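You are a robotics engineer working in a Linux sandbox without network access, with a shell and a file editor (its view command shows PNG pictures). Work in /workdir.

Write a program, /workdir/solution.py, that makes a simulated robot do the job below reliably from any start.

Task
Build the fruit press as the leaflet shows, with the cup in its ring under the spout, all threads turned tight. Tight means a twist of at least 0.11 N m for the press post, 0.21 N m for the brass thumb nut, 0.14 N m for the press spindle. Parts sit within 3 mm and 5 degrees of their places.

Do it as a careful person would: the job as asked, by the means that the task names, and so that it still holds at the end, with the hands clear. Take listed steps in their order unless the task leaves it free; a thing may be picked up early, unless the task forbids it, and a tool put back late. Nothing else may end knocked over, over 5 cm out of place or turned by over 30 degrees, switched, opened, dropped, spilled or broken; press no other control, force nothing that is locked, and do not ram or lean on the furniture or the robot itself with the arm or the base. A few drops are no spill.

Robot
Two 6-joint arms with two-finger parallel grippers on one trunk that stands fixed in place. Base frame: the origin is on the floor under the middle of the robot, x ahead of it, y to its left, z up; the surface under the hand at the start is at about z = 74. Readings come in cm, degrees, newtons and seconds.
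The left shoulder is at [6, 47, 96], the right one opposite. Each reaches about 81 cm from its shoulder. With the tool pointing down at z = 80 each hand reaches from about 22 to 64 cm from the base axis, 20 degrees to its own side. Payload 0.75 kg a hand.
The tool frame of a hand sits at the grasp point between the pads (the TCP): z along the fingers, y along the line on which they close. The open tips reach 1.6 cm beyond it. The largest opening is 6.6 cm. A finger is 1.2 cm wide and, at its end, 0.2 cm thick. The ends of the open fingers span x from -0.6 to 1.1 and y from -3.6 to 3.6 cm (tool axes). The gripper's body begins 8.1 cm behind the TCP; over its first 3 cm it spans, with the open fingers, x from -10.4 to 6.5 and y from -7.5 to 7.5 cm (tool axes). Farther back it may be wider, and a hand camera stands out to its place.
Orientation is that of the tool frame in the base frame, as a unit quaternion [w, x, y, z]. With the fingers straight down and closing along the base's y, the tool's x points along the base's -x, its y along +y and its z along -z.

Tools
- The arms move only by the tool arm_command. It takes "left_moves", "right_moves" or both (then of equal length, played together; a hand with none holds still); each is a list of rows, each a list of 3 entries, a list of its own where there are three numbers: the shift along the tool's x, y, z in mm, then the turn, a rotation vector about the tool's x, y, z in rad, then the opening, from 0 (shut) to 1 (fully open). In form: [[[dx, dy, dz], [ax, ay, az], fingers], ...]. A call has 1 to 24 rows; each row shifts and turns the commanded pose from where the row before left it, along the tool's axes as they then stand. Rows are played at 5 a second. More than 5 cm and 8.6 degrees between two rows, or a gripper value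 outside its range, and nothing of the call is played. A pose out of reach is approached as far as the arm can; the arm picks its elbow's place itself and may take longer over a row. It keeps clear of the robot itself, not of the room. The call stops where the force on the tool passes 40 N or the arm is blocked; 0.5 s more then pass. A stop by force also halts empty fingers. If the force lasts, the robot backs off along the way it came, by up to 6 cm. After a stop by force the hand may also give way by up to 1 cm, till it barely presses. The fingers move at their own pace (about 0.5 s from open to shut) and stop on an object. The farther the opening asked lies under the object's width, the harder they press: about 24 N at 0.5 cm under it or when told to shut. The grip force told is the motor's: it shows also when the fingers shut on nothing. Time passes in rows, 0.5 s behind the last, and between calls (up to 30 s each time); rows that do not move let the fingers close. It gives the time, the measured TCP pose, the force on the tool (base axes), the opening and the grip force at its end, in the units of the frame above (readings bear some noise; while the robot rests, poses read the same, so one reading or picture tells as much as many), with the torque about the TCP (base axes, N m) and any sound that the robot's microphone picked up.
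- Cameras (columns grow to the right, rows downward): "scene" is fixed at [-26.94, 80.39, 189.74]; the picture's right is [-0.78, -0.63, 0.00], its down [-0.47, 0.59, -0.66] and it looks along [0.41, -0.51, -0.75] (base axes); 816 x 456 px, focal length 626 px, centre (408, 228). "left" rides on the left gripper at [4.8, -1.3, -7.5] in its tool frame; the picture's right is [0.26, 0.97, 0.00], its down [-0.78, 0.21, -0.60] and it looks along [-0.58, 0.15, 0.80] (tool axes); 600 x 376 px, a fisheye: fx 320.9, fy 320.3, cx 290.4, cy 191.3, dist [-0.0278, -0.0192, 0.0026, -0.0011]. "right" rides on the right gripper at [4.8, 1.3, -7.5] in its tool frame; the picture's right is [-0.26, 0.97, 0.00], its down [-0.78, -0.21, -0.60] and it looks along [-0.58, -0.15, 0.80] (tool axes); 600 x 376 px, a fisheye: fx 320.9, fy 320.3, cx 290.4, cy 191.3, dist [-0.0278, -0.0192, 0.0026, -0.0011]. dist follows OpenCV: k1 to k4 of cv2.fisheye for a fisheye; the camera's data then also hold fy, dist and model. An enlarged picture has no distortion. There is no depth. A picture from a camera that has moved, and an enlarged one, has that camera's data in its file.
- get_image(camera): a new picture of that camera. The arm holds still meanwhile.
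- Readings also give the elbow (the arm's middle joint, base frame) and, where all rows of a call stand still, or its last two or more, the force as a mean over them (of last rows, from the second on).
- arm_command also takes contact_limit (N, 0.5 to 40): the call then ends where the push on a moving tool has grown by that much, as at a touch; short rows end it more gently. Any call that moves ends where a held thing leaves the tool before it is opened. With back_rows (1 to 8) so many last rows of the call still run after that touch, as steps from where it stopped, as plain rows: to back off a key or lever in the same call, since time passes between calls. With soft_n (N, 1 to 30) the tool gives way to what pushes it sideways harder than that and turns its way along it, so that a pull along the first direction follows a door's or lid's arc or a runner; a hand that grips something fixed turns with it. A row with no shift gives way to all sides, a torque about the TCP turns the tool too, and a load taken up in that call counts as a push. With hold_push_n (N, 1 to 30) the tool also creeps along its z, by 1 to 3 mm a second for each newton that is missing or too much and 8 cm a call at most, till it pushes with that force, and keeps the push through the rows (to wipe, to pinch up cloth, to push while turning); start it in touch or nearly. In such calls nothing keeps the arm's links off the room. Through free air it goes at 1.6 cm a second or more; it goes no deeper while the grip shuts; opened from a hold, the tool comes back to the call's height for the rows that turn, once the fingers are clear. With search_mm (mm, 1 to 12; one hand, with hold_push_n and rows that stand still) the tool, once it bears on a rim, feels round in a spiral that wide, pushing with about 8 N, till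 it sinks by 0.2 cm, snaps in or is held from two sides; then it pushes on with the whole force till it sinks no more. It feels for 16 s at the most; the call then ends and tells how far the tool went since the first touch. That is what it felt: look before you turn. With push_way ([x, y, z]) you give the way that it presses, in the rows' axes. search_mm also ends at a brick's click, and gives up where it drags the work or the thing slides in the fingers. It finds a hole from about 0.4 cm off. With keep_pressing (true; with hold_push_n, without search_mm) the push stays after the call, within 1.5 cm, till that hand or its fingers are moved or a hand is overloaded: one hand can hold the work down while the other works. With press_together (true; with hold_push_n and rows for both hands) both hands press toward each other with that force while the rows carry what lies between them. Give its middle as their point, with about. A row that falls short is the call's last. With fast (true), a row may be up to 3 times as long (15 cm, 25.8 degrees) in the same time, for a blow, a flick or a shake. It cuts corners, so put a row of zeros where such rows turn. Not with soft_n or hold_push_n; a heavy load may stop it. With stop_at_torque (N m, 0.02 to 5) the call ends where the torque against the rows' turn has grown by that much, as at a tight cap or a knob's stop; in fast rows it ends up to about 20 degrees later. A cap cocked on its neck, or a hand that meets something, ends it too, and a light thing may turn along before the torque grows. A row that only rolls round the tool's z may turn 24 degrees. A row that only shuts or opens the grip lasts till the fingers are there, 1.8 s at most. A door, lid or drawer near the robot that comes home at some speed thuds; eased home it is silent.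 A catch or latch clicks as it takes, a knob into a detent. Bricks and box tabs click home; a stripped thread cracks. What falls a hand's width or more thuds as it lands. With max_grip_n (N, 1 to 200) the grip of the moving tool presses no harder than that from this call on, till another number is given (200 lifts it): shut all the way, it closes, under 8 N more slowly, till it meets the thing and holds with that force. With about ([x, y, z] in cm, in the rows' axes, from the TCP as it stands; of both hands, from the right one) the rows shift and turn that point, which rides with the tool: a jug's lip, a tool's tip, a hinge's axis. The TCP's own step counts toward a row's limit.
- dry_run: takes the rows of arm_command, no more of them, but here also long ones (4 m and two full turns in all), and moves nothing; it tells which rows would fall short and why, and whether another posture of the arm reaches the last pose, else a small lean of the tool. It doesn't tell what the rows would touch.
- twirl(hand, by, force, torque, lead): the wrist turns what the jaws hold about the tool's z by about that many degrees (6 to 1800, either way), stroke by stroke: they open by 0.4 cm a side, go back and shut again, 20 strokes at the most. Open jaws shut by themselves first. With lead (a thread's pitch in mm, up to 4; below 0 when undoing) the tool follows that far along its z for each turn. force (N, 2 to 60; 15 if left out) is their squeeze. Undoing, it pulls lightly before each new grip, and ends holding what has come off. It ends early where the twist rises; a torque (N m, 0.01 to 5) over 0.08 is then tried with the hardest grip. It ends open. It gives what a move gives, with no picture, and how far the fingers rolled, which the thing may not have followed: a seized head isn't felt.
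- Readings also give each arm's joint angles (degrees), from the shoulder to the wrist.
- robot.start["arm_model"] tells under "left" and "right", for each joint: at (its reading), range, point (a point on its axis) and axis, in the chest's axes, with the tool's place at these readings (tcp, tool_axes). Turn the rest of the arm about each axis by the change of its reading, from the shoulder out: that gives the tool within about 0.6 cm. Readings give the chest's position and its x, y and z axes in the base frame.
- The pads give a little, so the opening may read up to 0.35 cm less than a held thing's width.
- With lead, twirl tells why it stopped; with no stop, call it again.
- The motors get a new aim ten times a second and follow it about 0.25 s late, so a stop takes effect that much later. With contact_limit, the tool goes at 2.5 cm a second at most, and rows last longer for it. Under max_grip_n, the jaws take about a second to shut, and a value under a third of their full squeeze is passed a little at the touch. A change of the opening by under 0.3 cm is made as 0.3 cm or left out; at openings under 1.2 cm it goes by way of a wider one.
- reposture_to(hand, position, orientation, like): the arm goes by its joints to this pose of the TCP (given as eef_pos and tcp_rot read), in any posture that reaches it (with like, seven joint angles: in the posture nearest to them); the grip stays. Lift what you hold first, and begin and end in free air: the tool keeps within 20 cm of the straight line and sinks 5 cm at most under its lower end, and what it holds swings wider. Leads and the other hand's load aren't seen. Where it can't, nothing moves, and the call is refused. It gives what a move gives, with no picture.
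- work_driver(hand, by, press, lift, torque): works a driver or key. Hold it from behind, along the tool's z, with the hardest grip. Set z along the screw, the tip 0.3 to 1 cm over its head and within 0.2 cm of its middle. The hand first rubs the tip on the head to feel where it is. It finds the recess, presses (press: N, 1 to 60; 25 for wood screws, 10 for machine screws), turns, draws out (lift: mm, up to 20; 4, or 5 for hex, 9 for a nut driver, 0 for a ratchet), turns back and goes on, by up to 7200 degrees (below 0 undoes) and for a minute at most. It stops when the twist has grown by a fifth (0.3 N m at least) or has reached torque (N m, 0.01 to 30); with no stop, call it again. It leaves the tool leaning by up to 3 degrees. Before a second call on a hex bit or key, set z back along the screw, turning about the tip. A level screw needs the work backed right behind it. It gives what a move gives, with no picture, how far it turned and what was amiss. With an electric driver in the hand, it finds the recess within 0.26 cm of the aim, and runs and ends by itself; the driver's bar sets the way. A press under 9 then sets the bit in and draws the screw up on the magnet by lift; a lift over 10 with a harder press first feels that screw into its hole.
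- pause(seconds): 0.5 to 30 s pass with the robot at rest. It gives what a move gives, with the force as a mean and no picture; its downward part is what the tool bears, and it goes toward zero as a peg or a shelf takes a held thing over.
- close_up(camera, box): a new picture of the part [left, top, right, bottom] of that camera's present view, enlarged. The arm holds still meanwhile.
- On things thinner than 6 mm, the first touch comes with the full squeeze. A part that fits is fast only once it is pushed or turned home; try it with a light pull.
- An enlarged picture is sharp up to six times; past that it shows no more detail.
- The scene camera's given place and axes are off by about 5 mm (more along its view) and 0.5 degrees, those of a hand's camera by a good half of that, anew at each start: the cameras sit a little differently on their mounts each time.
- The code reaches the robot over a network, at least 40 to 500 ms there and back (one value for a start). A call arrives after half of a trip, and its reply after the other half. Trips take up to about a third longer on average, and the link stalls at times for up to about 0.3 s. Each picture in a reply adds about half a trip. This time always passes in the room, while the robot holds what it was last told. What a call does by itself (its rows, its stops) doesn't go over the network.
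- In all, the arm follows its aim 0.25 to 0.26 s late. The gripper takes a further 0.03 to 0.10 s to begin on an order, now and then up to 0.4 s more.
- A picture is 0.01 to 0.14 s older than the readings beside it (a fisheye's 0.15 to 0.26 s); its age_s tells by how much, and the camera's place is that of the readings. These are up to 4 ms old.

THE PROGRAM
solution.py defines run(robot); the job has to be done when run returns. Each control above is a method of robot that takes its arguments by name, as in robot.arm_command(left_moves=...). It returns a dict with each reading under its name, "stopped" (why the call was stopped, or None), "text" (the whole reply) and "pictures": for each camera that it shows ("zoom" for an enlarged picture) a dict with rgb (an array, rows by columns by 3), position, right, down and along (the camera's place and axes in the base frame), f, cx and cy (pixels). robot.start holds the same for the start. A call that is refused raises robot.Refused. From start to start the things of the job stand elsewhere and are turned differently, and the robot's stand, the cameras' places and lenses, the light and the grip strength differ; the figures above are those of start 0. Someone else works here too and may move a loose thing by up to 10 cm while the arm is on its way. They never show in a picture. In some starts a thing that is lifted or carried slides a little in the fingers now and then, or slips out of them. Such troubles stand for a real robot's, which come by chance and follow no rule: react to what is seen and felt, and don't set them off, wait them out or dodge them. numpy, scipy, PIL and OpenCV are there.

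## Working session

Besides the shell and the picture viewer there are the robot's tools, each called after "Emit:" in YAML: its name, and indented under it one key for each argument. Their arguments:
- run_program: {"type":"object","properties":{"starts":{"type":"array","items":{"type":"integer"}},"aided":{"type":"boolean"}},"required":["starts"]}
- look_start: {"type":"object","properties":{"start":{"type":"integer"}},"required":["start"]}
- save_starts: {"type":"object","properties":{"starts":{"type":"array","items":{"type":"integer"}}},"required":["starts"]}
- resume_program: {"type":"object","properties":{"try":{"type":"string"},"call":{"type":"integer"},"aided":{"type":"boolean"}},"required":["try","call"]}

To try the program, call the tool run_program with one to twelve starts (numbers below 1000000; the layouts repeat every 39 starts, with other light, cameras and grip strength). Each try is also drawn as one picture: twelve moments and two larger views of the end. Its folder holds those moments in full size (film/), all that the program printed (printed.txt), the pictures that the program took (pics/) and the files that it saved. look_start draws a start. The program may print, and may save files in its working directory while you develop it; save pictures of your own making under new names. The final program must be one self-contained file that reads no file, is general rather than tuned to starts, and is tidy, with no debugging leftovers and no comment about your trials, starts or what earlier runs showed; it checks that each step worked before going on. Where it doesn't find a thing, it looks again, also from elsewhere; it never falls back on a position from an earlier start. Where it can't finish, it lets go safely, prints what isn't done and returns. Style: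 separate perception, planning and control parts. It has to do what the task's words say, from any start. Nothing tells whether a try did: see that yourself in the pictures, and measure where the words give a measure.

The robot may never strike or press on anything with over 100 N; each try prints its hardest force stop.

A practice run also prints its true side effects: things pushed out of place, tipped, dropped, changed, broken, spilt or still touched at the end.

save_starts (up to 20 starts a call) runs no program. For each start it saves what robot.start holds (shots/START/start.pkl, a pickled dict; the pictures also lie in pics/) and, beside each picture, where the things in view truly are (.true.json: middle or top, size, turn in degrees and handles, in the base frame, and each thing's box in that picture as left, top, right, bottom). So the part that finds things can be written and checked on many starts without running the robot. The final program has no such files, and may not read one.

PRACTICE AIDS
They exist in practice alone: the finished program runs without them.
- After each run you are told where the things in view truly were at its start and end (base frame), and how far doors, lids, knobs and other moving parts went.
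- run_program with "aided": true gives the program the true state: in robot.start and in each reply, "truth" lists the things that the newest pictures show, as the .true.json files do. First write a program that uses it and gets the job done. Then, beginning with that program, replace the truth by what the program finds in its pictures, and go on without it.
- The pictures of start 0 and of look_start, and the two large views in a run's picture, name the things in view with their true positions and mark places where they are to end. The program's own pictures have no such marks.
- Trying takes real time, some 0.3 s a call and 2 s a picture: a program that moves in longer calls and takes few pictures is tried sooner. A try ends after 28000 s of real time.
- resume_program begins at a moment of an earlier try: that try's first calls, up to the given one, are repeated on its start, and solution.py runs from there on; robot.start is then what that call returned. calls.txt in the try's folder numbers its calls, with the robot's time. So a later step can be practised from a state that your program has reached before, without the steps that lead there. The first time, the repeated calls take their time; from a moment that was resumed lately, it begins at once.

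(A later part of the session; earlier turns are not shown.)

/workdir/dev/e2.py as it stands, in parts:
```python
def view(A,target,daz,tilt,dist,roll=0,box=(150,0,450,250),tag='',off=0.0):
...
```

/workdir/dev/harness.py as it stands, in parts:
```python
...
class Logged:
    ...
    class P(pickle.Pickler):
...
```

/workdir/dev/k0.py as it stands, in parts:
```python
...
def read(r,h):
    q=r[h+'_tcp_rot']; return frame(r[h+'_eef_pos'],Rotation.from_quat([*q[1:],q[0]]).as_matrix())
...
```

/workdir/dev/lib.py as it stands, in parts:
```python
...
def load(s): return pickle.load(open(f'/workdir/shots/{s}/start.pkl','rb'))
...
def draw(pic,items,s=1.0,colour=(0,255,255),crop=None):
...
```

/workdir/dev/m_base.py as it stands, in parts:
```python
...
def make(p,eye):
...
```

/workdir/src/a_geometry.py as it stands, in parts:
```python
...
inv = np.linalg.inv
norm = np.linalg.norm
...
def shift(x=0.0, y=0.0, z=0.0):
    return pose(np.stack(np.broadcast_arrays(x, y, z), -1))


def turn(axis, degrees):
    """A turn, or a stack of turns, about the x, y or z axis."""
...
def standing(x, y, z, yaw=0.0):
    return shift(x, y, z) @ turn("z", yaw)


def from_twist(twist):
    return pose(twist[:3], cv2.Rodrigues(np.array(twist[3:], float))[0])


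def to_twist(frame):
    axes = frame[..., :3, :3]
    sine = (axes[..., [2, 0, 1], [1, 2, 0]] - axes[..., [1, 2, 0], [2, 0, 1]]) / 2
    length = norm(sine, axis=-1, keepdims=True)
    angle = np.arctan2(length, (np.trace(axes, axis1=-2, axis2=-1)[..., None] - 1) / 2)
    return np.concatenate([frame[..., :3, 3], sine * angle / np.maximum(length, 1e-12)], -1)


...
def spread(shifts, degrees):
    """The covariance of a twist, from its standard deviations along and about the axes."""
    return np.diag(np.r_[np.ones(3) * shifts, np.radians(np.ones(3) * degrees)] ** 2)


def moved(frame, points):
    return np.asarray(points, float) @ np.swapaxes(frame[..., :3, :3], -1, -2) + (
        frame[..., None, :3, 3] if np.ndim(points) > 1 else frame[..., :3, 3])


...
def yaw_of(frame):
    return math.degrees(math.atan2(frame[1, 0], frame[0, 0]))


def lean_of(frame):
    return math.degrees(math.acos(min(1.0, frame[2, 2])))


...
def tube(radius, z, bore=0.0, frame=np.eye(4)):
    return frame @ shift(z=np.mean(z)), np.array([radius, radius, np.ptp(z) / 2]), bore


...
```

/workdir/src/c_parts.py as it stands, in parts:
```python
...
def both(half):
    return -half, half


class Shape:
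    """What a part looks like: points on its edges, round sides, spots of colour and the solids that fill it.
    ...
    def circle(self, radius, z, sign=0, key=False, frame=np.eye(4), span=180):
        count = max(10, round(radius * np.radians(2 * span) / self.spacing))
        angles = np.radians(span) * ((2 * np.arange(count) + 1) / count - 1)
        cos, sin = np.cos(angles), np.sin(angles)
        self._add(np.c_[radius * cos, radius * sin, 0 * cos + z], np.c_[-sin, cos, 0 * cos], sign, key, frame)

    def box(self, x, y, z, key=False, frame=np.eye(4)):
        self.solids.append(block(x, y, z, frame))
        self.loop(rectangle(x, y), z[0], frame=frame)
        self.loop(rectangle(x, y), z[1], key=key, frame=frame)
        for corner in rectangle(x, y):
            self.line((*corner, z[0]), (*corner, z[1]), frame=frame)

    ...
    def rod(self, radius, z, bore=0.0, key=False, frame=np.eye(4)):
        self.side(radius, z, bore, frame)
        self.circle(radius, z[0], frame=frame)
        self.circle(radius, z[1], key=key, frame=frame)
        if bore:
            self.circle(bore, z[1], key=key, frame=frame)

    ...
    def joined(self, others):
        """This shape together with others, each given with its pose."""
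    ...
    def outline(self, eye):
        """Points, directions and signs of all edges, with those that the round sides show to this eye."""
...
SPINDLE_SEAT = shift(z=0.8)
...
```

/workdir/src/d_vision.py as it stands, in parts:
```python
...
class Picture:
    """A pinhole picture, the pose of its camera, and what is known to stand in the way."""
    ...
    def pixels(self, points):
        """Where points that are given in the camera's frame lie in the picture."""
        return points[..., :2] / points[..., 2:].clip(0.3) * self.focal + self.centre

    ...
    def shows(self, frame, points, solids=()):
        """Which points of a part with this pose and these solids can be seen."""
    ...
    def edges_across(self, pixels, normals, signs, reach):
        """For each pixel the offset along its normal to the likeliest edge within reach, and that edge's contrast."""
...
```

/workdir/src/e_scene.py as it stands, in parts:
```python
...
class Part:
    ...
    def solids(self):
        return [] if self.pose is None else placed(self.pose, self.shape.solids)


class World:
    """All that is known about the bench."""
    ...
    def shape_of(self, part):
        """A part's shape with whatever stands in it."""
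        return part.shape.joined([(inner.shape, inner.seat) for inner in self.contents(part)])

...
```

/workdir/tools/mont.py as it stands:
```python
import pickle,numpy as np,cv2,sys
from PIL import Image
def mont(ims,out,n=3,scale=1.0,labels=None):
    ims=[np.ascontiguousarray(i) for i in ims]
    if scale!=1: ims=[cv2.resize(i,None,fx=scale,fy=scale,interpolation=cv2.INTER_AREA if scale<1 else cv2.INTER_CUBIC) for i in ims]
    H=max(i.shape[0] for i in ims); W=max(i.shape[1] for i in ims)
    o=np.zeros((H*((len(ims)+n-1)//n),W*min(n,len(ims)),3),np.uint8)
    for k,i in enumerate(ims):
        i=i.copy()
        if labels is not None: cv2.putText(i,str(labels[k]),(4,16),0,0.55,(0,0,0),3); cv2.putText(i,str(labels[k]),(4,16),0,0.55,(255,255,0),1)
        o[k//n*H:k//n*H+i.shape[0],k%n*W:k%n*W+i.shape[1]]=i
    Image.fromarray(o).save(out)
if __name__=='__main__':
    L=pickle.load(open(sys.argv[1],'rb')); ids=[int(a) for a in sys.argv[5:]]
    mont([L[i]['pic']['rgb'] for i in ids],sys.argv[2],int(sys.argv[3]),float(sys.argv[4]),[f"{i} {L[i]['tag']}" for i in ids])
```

Emit:
run_program:
  starts: [23]
  aided: true

```text
start 23: the program ran to its end; ended at 436 s after 168 calls; force stops 0; side effects: none; picture: runs/015_start23/film.png
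truly, at the start (base frame, cm): oak stave middle [53.6, 41.9, 79.7], turned -99.0 degrees; oak stave middle [53.0, 37.8, 79.7], turned -99.0 degrees; oak stave middle [52.3, 33.6, 79.7], turned -99.0 degrees; oak stave middle [51.6, 29.5, 79.7], turned -99.0 degrees; oak stave middle [50.9, 25.3, 79.7], turned -99.0 degrees; oak stave middle [59.2, 41.0, 79.7], turned -99.0 degrees; oak stave middle [58.5, 36.9, 79.7], turned -99.0 degrees; oak stave middle [57.8, 32.7, 79.7], turned -99.0 degrees; oak stave middle [57.1, 28.6, 79.7], turned -99.0 degrees; oak stave middle [56.5, 24.4, 79.7], turned -99.0 degrees; basket hoop middle [56.4, -28.4, 74.8], turned -36.0 degrees; pressing ram middle [37.7, 30.0, 79.6], turned -80.0 degrees; press yoke middle [30.6, -24.9, 75.0], turned -89.0 degrees; enamel juice cup middle [36.4, 42.1, 75.7], turned -166.0 degrees; press post middle [38.3, -14.4, 83.7], turned -88.0 degrees; brass thumb nut middle [38.5, -19.3, 77.5], turned -88.0 degrees
truly, at the end (base frame, cm): oak stave middle [53.6, 41.9, 79.7], turned -99.0 degrees; oak stave middle [53.0, 37.8, 79.7], turned -99.0 degrees; oak stave middle [52.3, 33.6, 79.7], turned -99.0 degrees; oak stave middle [51.6, 29.5, 79.7], turned -99.0 degrees; oak stave middle [50.9, 25.3, 79.7], turned -99.0 degrees; oak stave middle [59.2, 41.0, 79.7], turned -99.0 degrees; oak stave middle [58.5, 36.9, 79.7], turned -99.0 degrees; oak stave middle [57.8, 32.7, 79.7], turned -99.0 degrees; oak stave middle [57.1, 28.6, 79.7], turned -99.0 degrees; oak stave middle [56.5, 24.4, 79.7], turned -99.0 degrees; basket hoop middle [56.4, -28.4, 74.8], turned -36.0 degrees; pressing ram middle [37.7, 30.0, 79.6], turned -80.0 degrees; press yoke middle [30.6, -24.9, 75.0], turned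 -89.0 degrees; enamel juice cup middle [36.4, 42.1, 75.7], turned -166.0 degrees; press post middle [38.3, -14.4, 83.7], turned -88.0 degrees; brass thumb nut middle [38.5, -19.3, 77.5], turned -88.0 degrees
[45.82  4.8  74.1  -0.09 -2.01 -0.5   0.1   5.4   1.08  1.67  0.31 -0.17  0.92 -0.    0.    0.   -1.37 -0.4   0.19  3.01  1.56 -0.73 -0.04 -0.12  0.12 -0.    0.01  0.01]
t 436.4 cpu 25.268184886
```

```bash
cd /workdir && grep search runs/015_start23/notes.txt; cat > dev/t16.py <<'EOF'
exec(open('/workdir/dev/lib.py').read())
L=pickle.load(open('runs/015_start23/parts.pkl','rb'))
def pic(e):
    p=Picture(e['data']); p.camera=e['camera']; p.covered=e['covered']; return p
if __name__=='__main__':
    W=World(None); sh={p.name:W.shape_of(p) for p in W.parts}
    ims=[draw(pic(e),[(sh[e['name']],e['pose'])]) for e in L]
    mont(ims[:15],'/tmp/a.png',5,0.6,[f"{i} {e['name']}" for i,e in enumerate(L)]); mont(ims[15:],'/tmp/b.png',5,0.6,[f"{i} {e['name']}" for i,e in enumerate(L)][15:])
EOF
export OMP_NUM_THREADS=1 OPENBLAS_NUM_THREADS=1; python dev/t16.py
```

```text
[63] search stave rack support=0.49 at=[54.67 33.07 74.31] yaw=80.84 lean=0.15
[63] search post rack support=0.30 at=[ 38.67 -24.99  74.06] yaw=91.84 lean=0.40
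[63] search hoop support=0.43 at=[ 55.91 -28.45  73.93] yaw=143.09 lean=0.31
[63] search ram support=0.40 at=[37.28 29.95 74.05] yaw=-0.00 lean=0.07
[63] search yoke support=0.50 at=[ 29.83 -24.9   74.09] yaw=91.10 lean=0.08
[63] search cup support=0.56 at=[36.17 41.63 74.21] yaw=0.00 lean=0.07
[63] search leaflet support=0.75 at=[ 71.93 -17.68  73.93] yaw=-2.75 lean=0.07
[63] search spindle support=0.30 at=[ 61.04 -29.52  75.48] yaw=-153.07 lean=91.80
```

View /tmp/a.png

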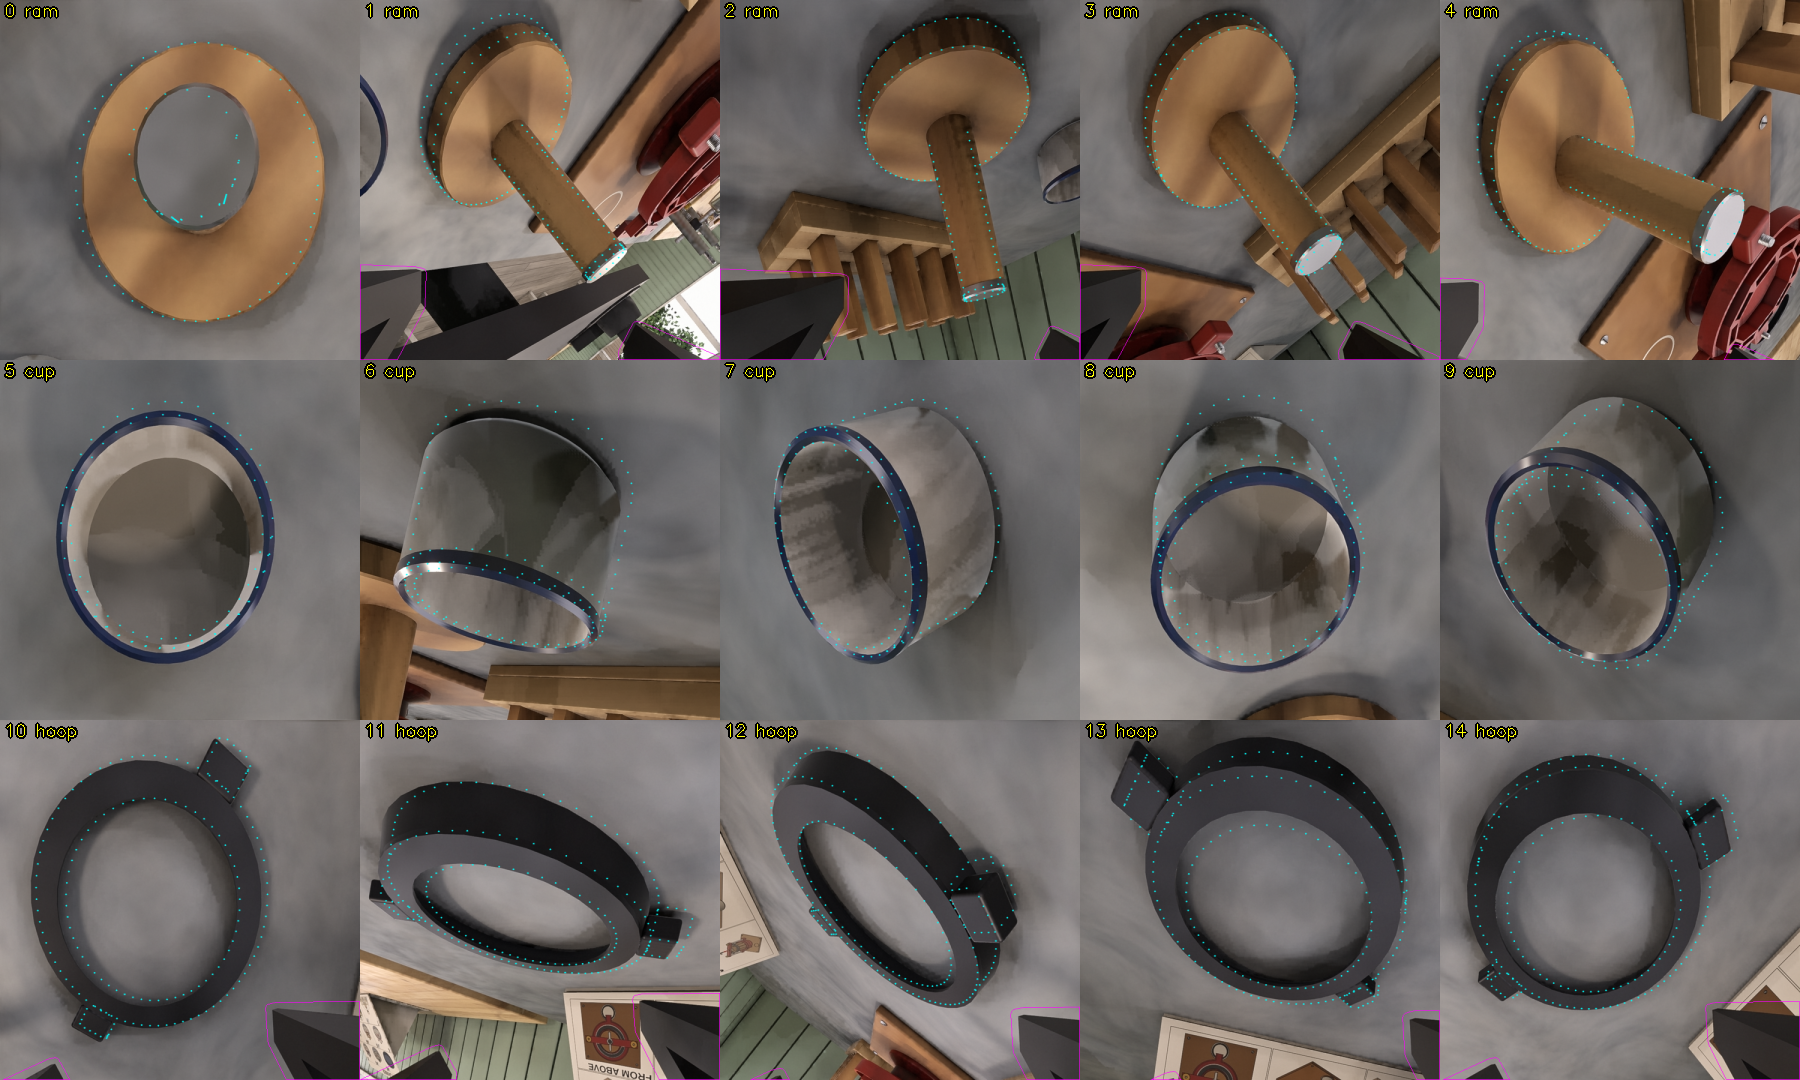

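View /tmp/b.png

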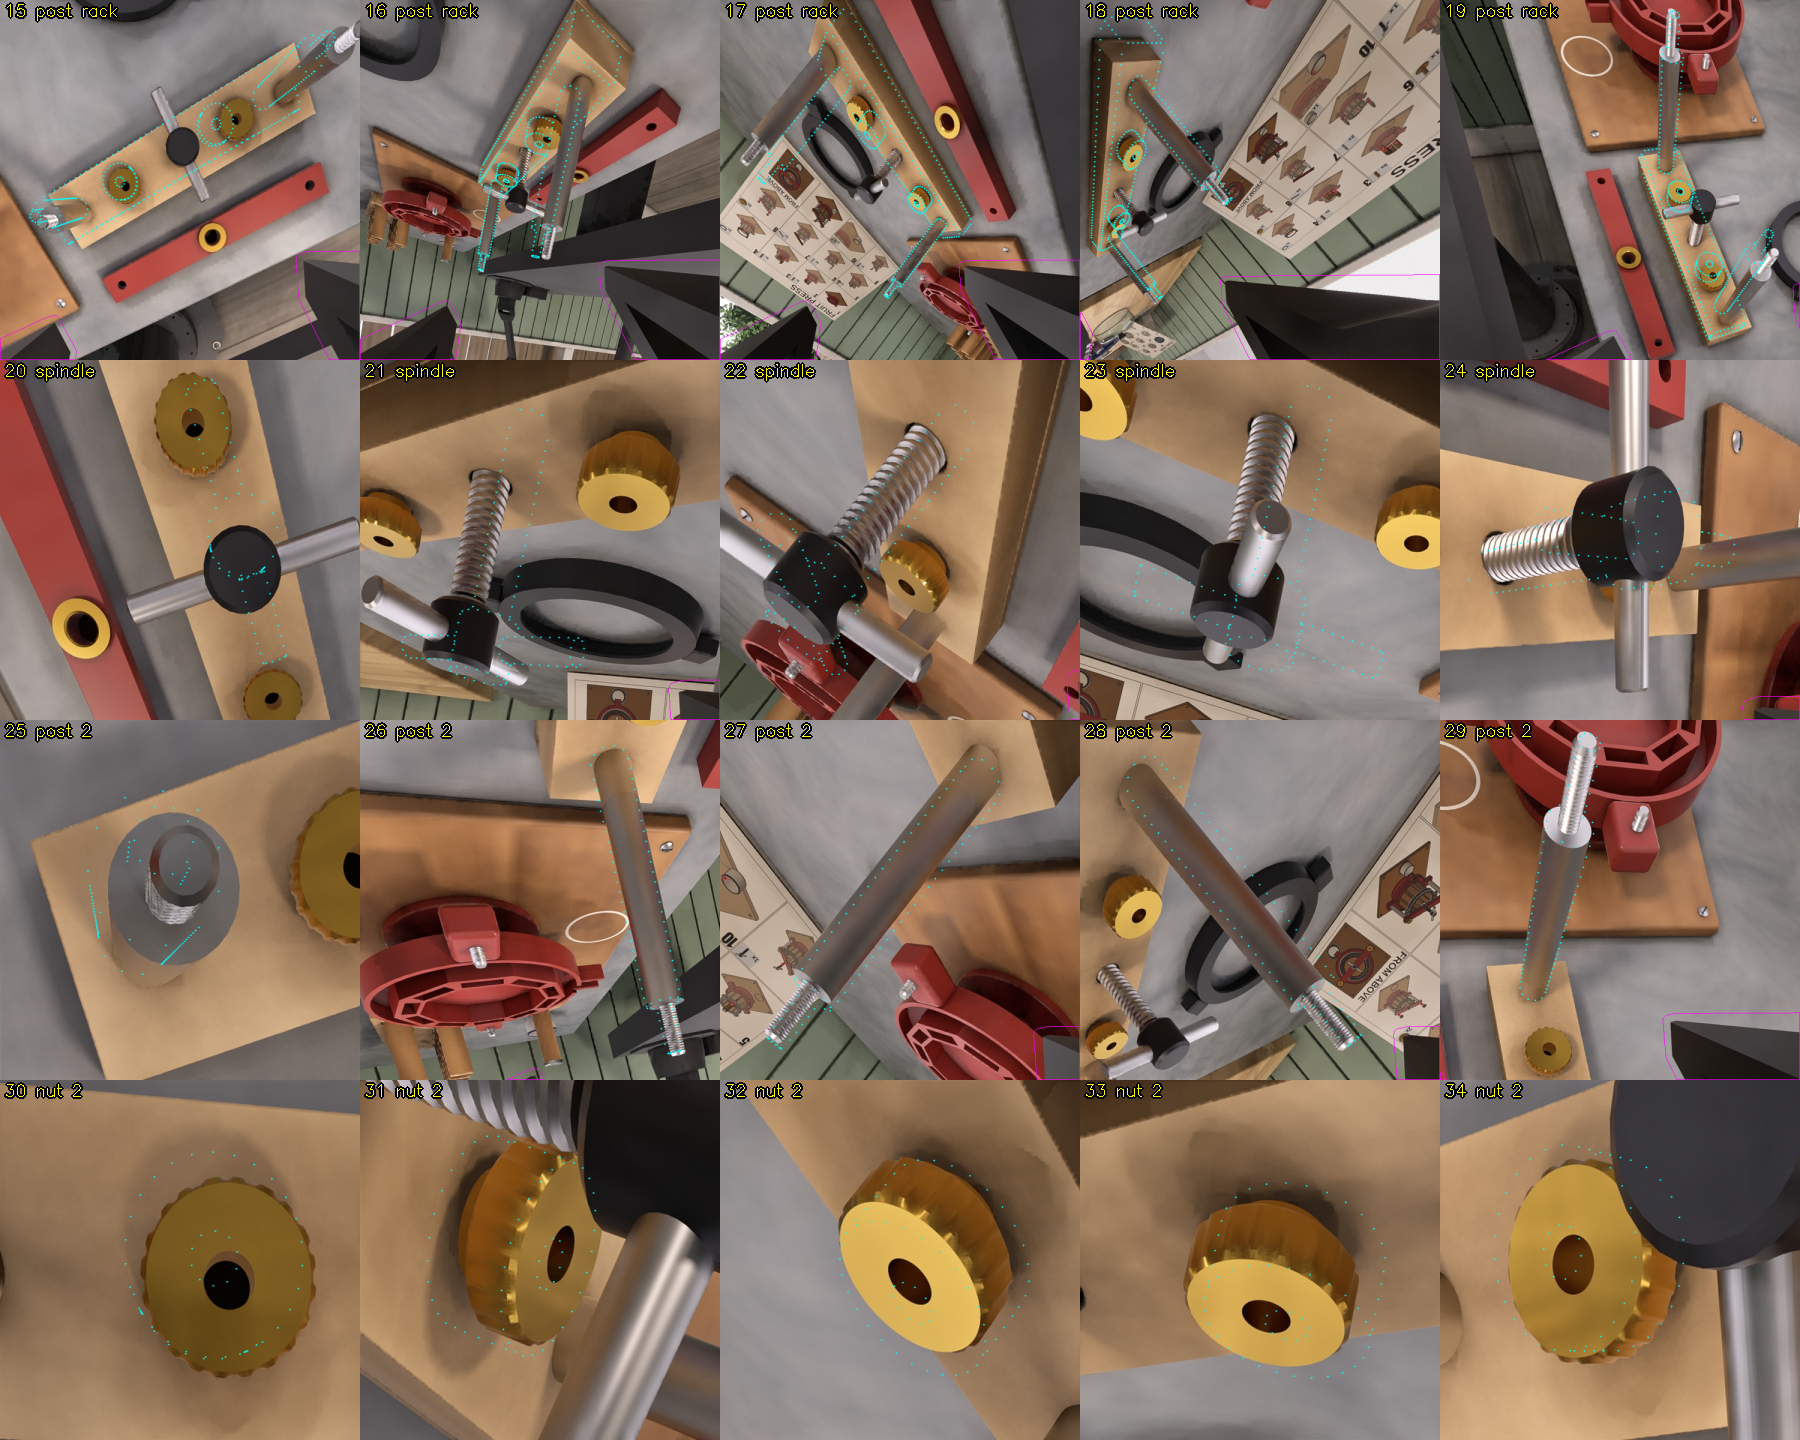

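```bash
cd /workdir && cat > dev/m1.py <<'EOF'
"""parametric measuring on calibrated pictures"""
exec(open('/workdir/dev/lib.py').read())
def measure(pics,make,par,fixed,frame,reaches=(30,20,12,8,5,3.5,2.5,2.5),doubt=spread([1,1,.3],[1,1,10]),slack=spread(0.07,0.15)):
    par=dict(par); free=[k for k in par if k not in fixed]; own=[np.zeros(6) for _ in pics]; f0=frame; p0=dict(par)
    for reach in reaches:
      for it in range(2):
        N=len(free)+6+6*len(pics); A=np.zeros((N,N)); B=np.zeros(N); shapes=[make(**par)]+[make(**{**par,k:par[k]+1e-5}) for k in free]; sup=[]
        for i,p in enumerate(pics):
            F=frame@from_twist(own[i]); view=inv(p.camera)@F; outs=[s.outline(inv(view)[:3,3]) for s in shapes]; P,Wy,sg=outs[0]
            sh=p.shows(F,P,shapes[0].solids); loc=moved(view,P[sh]); px=p.pixels(loc); al=p.pixels(loc+0.01*Wy[sh]@view[:3,:3].T)-px
            n=al[:,::-1]*[1,-1]/norm(al,axis=1,keepdims=True); off,con=p.edges_across(px,n,sg[sh],reach)
            pull=np.c_[n,-(n*loc[:,:2]).sum(1)/loc[:,2]]*p.focal/loc[:,2:]@view[:3,:3]; J=np.zeros((len(off),N)); R=np.c_[pull,np.cross(P[sh],pull)]
            for k in range(len(free)):
                if len(outs[k+1][0])==len(P): J[:,k]=((outs[k+1][0]-P)[sh]*pull).sum(1)/1e-5
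            o=len(free); J[:,o:o+6]=R; J[:,o+6+6*i:o+12+6*i]=R
            w=((con-2)/6).clip(0,1)/(1+(off/(0.5*reach))**2)**2/(0.45*reach)**2; A+=J.T@(J*w[:,None]); B+=J.T@(w*off); s=slice(o+6+6*i,o+12+6*i); A[s,s]+=inv(slack); B[s]-=inv(slack)@own[i]
            sup.append(round(float((np.sqrt(((con-2)/6).clip(0,1))*np.exp(-.5*(off/1.2)**2)).mean()),2))
        A[o:o+6,o:o+6]+=inv(doubt); B[o:o+6]-=inv(doubt)@to_twist(inv(f0)@frame); A[range(o),range(o)]+=1/0.3**2; B[:o]-=np.array([par[k]-p0[k] for k in free])/0.3**2
        x=np.linalg.solve(A,B)
        for k,name in enumerate(free): par[name]+=x[k]
        frame=frame@from_twist(x[o:o+6]); own=[a+x[o+6+6*i:o+12+6*i] for i,a in enumerate(own)]
    sd=np.sqrt(np.diag(inv(A)))
    print(' '.join('%s=%.3f(%.0f)'%(k,par[k],1000*sd[i]) for i,k in enumerate(free)),'| at',frame[:3,3],'yaw %.1f lean %.1f'%(yaw_of(frame),lean_of(frame)),sup)
    return [draw(p,[(make(**par),frame@from_twist(a))]) for p,a in zip(pics,own)],frame,par
def pic(e):
    p=Picture(e['data']); p.camera=e['camera']; p.covered=e['covered']; p.hiders=e['hiders']; return p
EOF
cat > dev/m2.py <<'EOF'
exec(open('/workdir/dev/m1.py').read())
L=pickle.load(open('runs/015_start23/parts.pkl','rb')); P=[pic(e) for e in L]
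def ram(R,h,r,rc,hc,H,rt):
    s=Shape(0.25,0); s.rod(R,(0,h)); s.side(r,(h,hc)); s.circle(r,h); s.rod(rc,(hc,H-0.08)); s.circle(rt,H); return s
def cup(r,R,hr,H,ri):
    s=Shape(0.25,0); s.side(r,(0,hr),r-.1); s.circle(r,0.05); s.rod(R,(hr,H),ri); return s
def hoop(R,ri,H,e,E,z0,z1,zi):
    s=Shape(0.3,180); s.side(R,(0,H),6.6); s.solids.append(tube(R,(zi,H),ri)); s.circle(R,0); s.circle(R,H); s.circle(ri,H); s.circle(ri,zi)
    for side in (1,-1): s.box(both(e),sorted((side*7.05,side*E)),(z0,z1))
    return s
def post(R,h,r,H,rt):
    s=Shape(0.25,0); s.rod(R,(0,h)); s.side(r,(h,H-.1)); s.circle(rt,H); return s
def nut(R,rb,h,H,ri,rt):
    s=Shape(0.2,0); s.rod(rb,(0,h)); s.side(R,(h+.1,H-.1)); s.circle(rt,H); s.circle(ri,H); return s
def rack(a,b,H,p1,p2,n1,n2):
    s=Shape(0.4,180); s.box(both(a),both(b),(0,H)); return s.joined([(post(.9,11.3,.38,13.8,.3),shift(x,0,2.8)) for x in (p1,p2)]+[(nut(1.45,1.0,.4,1.5,.42,1.4),shift(x,0,2.8)) for x in (n1,n2)])
def spindle(r,R,h0,H,rt,rb,zb,lb):
    s=Shape(0.25,180); s.side(r,(2,h0)); s.rod(R,(h0,H-.15)); s.circle(rt,H)
    for side in (1,-1): s.side(rb,(1.2,lb-.1),frame=shift(z=zb)@turn('y',side*90)); s.circle(rb-.1,lb,frame=shift(z=zb)@turn('y',side*90))
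    return s
ims=[]
ims+=measure(P[0:5],ram,dict(R=4.9,h=1.15,r=1.2,rc=1.3,hc=10.8,H=11.2,rt=1.2),['H'],L[0]['pose'])[0][1:3]
ims+=measure(P[5:10],cup,dict(r=2.7,R=2.78,hr=3.1,H=3.4,ri=2.5),['H'],L[5]['pose'])[0][1:3]
ims+=measure(P[10:15],hoop,dict(R=7.15,ri=5.1,H=1.6,e=1.05,E=8.8,z0=0.,z1=1.6,zi=1.2),['H'],L[10]['pose'])[0][1:3]
i,F,_=measure(P[15:20],rack,dict(a=12.5,b=2.3,H=2.8,p1=10.3,p2=-10.3,n1=5.3,n2=-5.3),['H'],L[15]['pose']@shift(0.6),reaches=(12,8,5,3.5,2.5,2.5)); ims+=i[:2]
ims+=measure(P[20:25],spindle,dict(r=.7,R=1.2,h0=7.3,H=9.2,rt=1.05,rb=.45,zb=8.2,lb=4.0),[],F@SPINDLE_SEAT@turn('z',90),doubt=spread([.5,.5,.001],[2,2,10]),reaches=(40,30,20,12,8,5,3.5,2.5,2.5))[0][:4]
ims+=measure(P[26:30],post,dict(R=.9,h=11.0,r=.38,H=13.8,rt=.3),['H'],F@shift(-10.3,0,2.8))[0][1:3]
ims+=measure([P[30],P[32],P[33],P[34]],nut,dict(R=1.48,rb=1.0,h=.4,H=1.5,ri=.42,rt=1.4),['H'],F@shift(-5.3,0,2.8),reaches=(50,40,30,20,12,8,5,3.5))[0][1:3]
mont(ims,'/tmp/a.png',4,0.7)
EOF
export OMP_NUM_THREADS=1 OPENBLAS_NUM_THREADS=1; python dev/m2.py
```

```text
R=4.871(5) h=1.303(6) r=1.394(2) rc=1.474(3) hc=11.164(6) rt=1.454(4) | at [37.59 29.89 73.98] yaw -80.0 lean 0.3 [0.67, 0.81, 0.78, 0.78, 0.77]
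r=2.630(7) R=2.697(5) hr=2.900(5) ri=2.697(5) | at [36.25 41.99 74.17] yaw -166.0 lean 0.5 [0.46, 0.64, 0.59, 0.39, 0.38]
R=7.071(6) ri=5.559(5) e=1.157(5) E=8.809(8) z0=0.444(10) z1=1.522(5) zi=1.601(4) | at [ 56.01 -28.65  74.2 ] yaw -36.9 lean 0.4 [0.76, 0.78, 0.77, 0.79, 0.81]
a=12.500(300) b=2.300(300) p1=10.477(14) p2=-10.400(14) n1=5.538(14) n2=-5.508(14) | at [ 38.53 -24.95  74.04] yaw -88.1 lean 0.5 [0.3, 0.6, 0.6, 0.75, 0.7]
r=0.682(3) R=1.294(4) h0=6.663(40) H=8.800(37) rt=1.279(5) rb=0.271(2) zb=8.052(38) lb=4.190(13) | at [ 38.43 -25.17  74.84] yaw 0.5 lean 0.7 [0.81, 0.46, 0.55, 0.5, 0.59]
R=0.901(2) h=11.202(7) r=0.382(3) rt=0.297(7) | at [ 38.13 -14.64  76.88] yaw -88.1 lean 0.4 [0.95, 0.93, 0.92, 0.9]
R=1.502(6) rb=0.912(11) h=0.400(300) ri=0.439(3) rt=1.408(5) | at [ 38.2  -19.55  76.81] yaw -88.1 lean 0.5 [0.82, 0.96, 0.97, 0.94]
```

View /tmp/a.png

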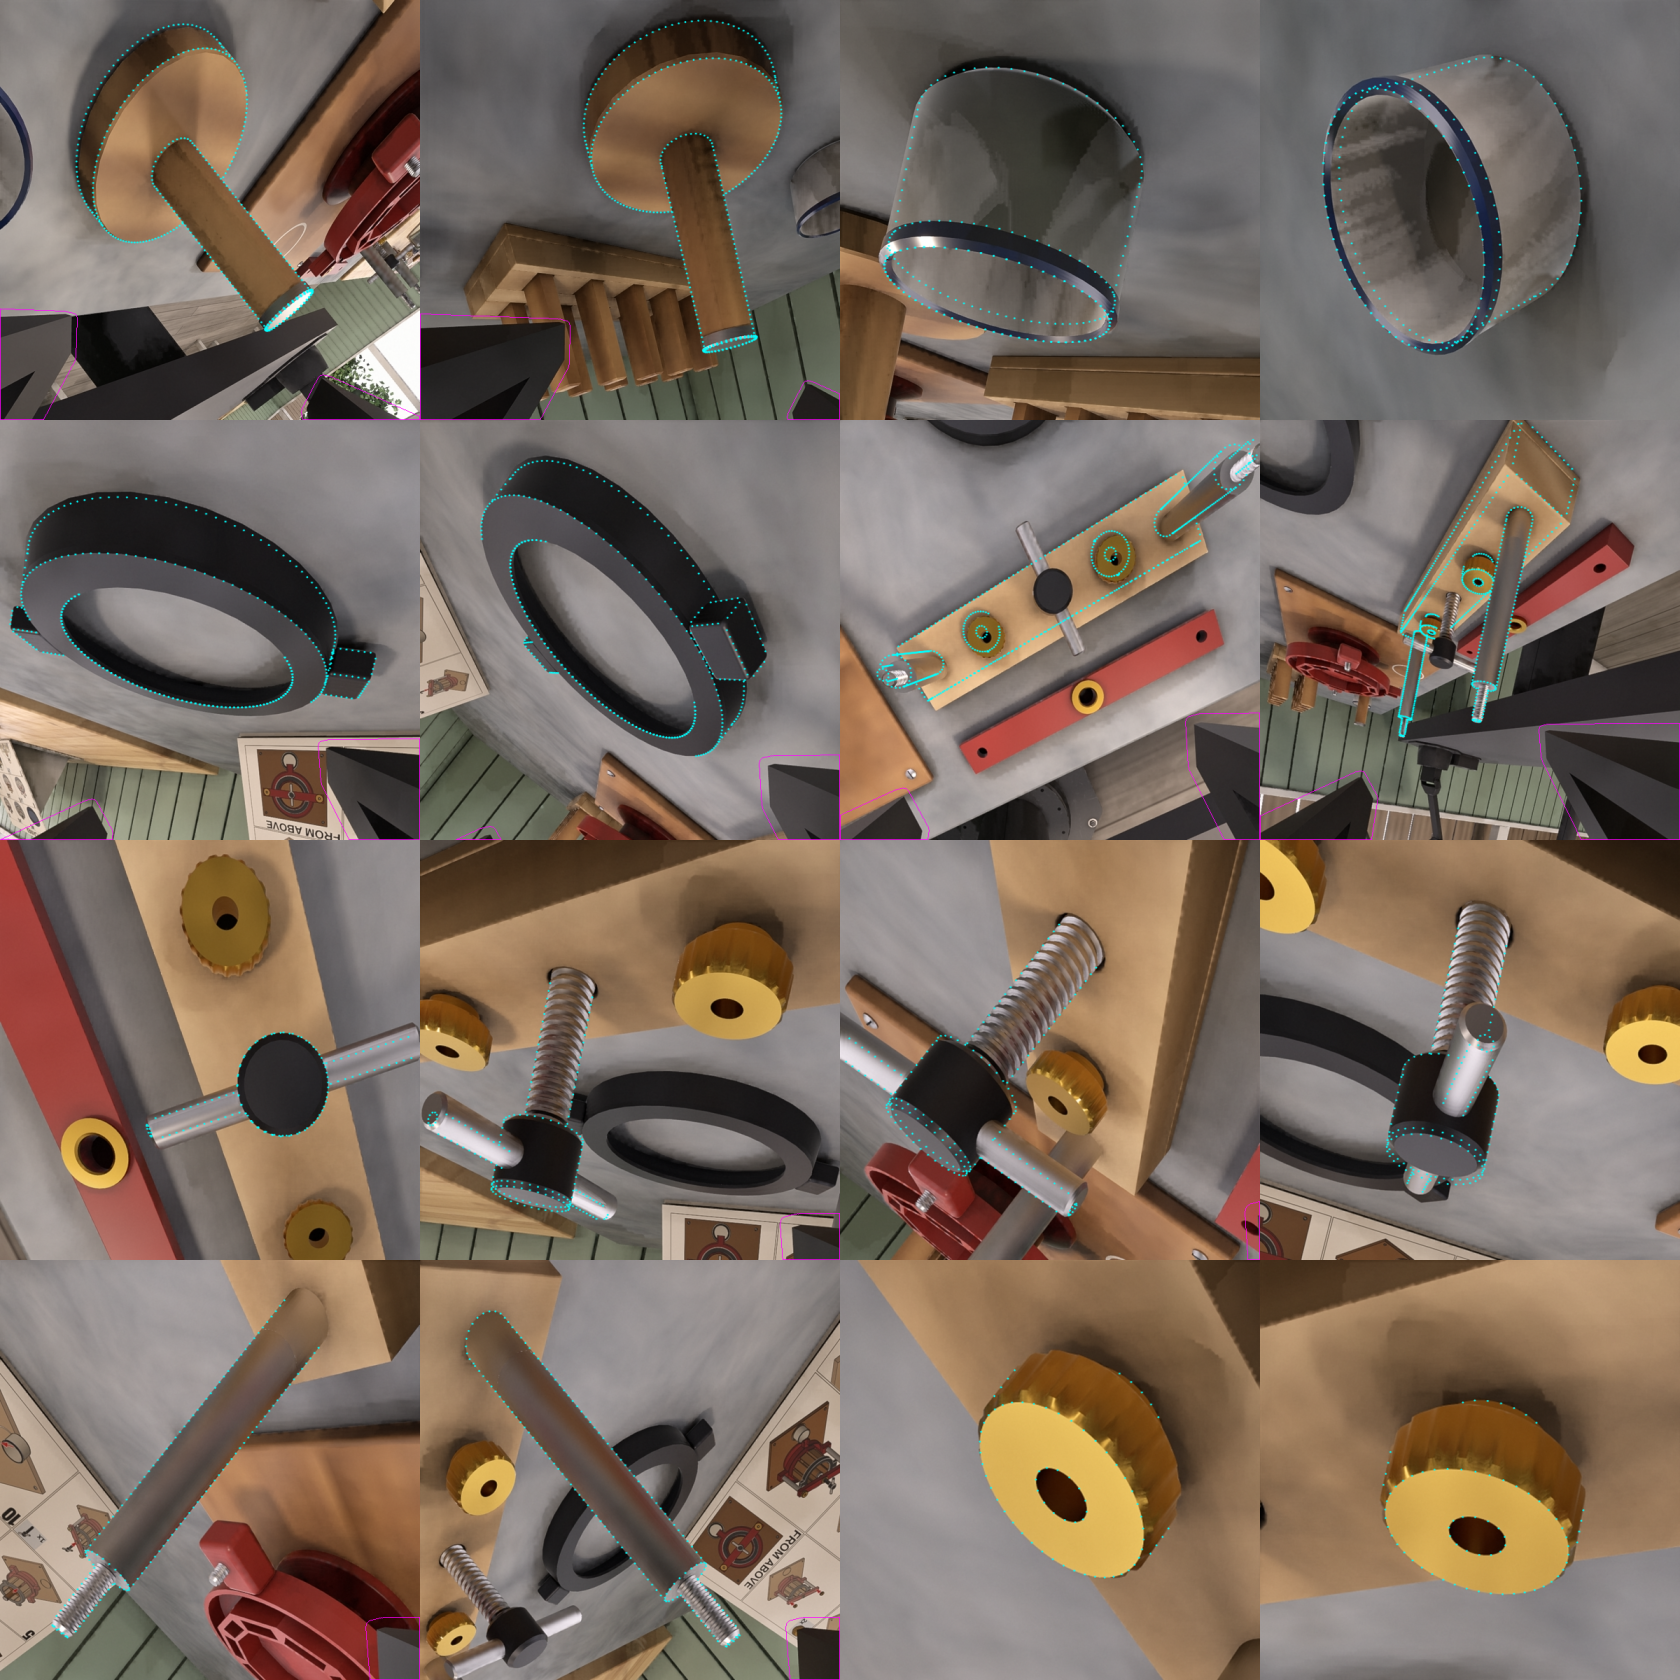

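```bash
cd /workdir && python - <<'EOF'
s=open('dev/m2.py').read(); s=s[:s.index('ims=[]')]
s+='''ims=[]; R=(4,3,2.5,2.5,2.5)
def two(pics,make,par,fixed,F,r1,**k):
    F=measure(pics,make,par,list(par),F,reaches=r1,**k)[1]; return measure(pics,make,par,fixed,F,reaches=R,slack=spread(.1,.2))
ims+=two(P[0:5],ram,dict(R=4.87,h=1.2,r=1.39,rc=1.49,hc=10.75,H=11.2,rt=1.4),['H'],standing(37.59,29.89,74),(12,8,5,4))[0][3:5]
ims+=two(P[5:10],cup,dict(r=2.66,R=2.76,hr=3.12,H=3.4,ri=2.48),['H'],standing(36.25,42,74.1),(20,12,8,5,4))[0][1:3]
ims+=two(P[10:15],hoop,dict(R=7.1,ri=5.55,H=1.6,e=1.15,E=8.8,z0=0.3,z1=1.5,zi=1.3),['H'],standing(56.01,-28.65,74.2,-36.9),(8,5,4))[0][1:3]
i,F,_=two(P[15:20],rack,dict(a=12.71,b=2.61,H=2.8,p1=10.45,p2=-10.45,n1=5.5,n2=-5.5),['H'],standing(38.4,-25.05,74.04,-88.1),(12,8,5,4)); ims+=i[:2]
ims+=two(P[20:25],spindle,dict(r=.68,R=1.3,h0=6.66,H=8.85,rt=1.15,rb=.5,zb=7.8,lb=4.19),['zb'],standing(38.43,-25.17,74.84,0.5),(20,12,8,5,4),doubt=spread([.5,.5,.3],[2,2,10]))[0][:4]
mont(ims,'/tmp/a.png',4,0.7)
'''
open('dev/m3.py','w').write(s)
EOF
export OMP_NUM_THREADS=1 OPENBLAS_NUM_THREADS=1; python dev/m3.py | grep =
```

```text
R=4.871(5) h=1.296(6) r=1.392(2) rc=1.511(3) hc=10.602(7) rt=1.408(3) | at [37.58 29.87 73.99] yaw 0.0 lean 0.2 [0.85, 0.84, 0.82, 0.75, 0.82]
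r=2.673(8) R=2.787(6) hr=3.114(5) ri=2.502(6) | at [36.24 42.04 74.14] yaw 0.0 lean 1.1 [0.49, 0.56, 0.47, 0.35, 0.26]
R=7.069(6) ri=5.559(5) e=1.148(5) E=8.802(8) z0=0.404(10) z1=1.528(5) zi=1.349(7) | at [ 56.01 -28.65  74.2 ] yaw -37.0 lean 0.3 [0.76, 0.78, 0.78, 0.71, 0.75]
a=12.738(15) b=2.796(4) p1=10.337(17) p2=-10.695(17) n1=5.425(15) n2=-5.788(15) | at [ 38.39 -25.23  74.04] yaw -88.1 lean 0.2 [0.85, 0.56, 0.86, 0.81, 0.87]
r=0.666(4) R=1.291(5) h0=6.615(8) H=8.802(5) rt=1.093(6) rb=0.497(2) lb=4.196(16) | at [ 38.4  -25.13  74.78] yaw 1.8 lean 0.5 [0.89, 0.72, 0.71, 0.25, 0.39]
```

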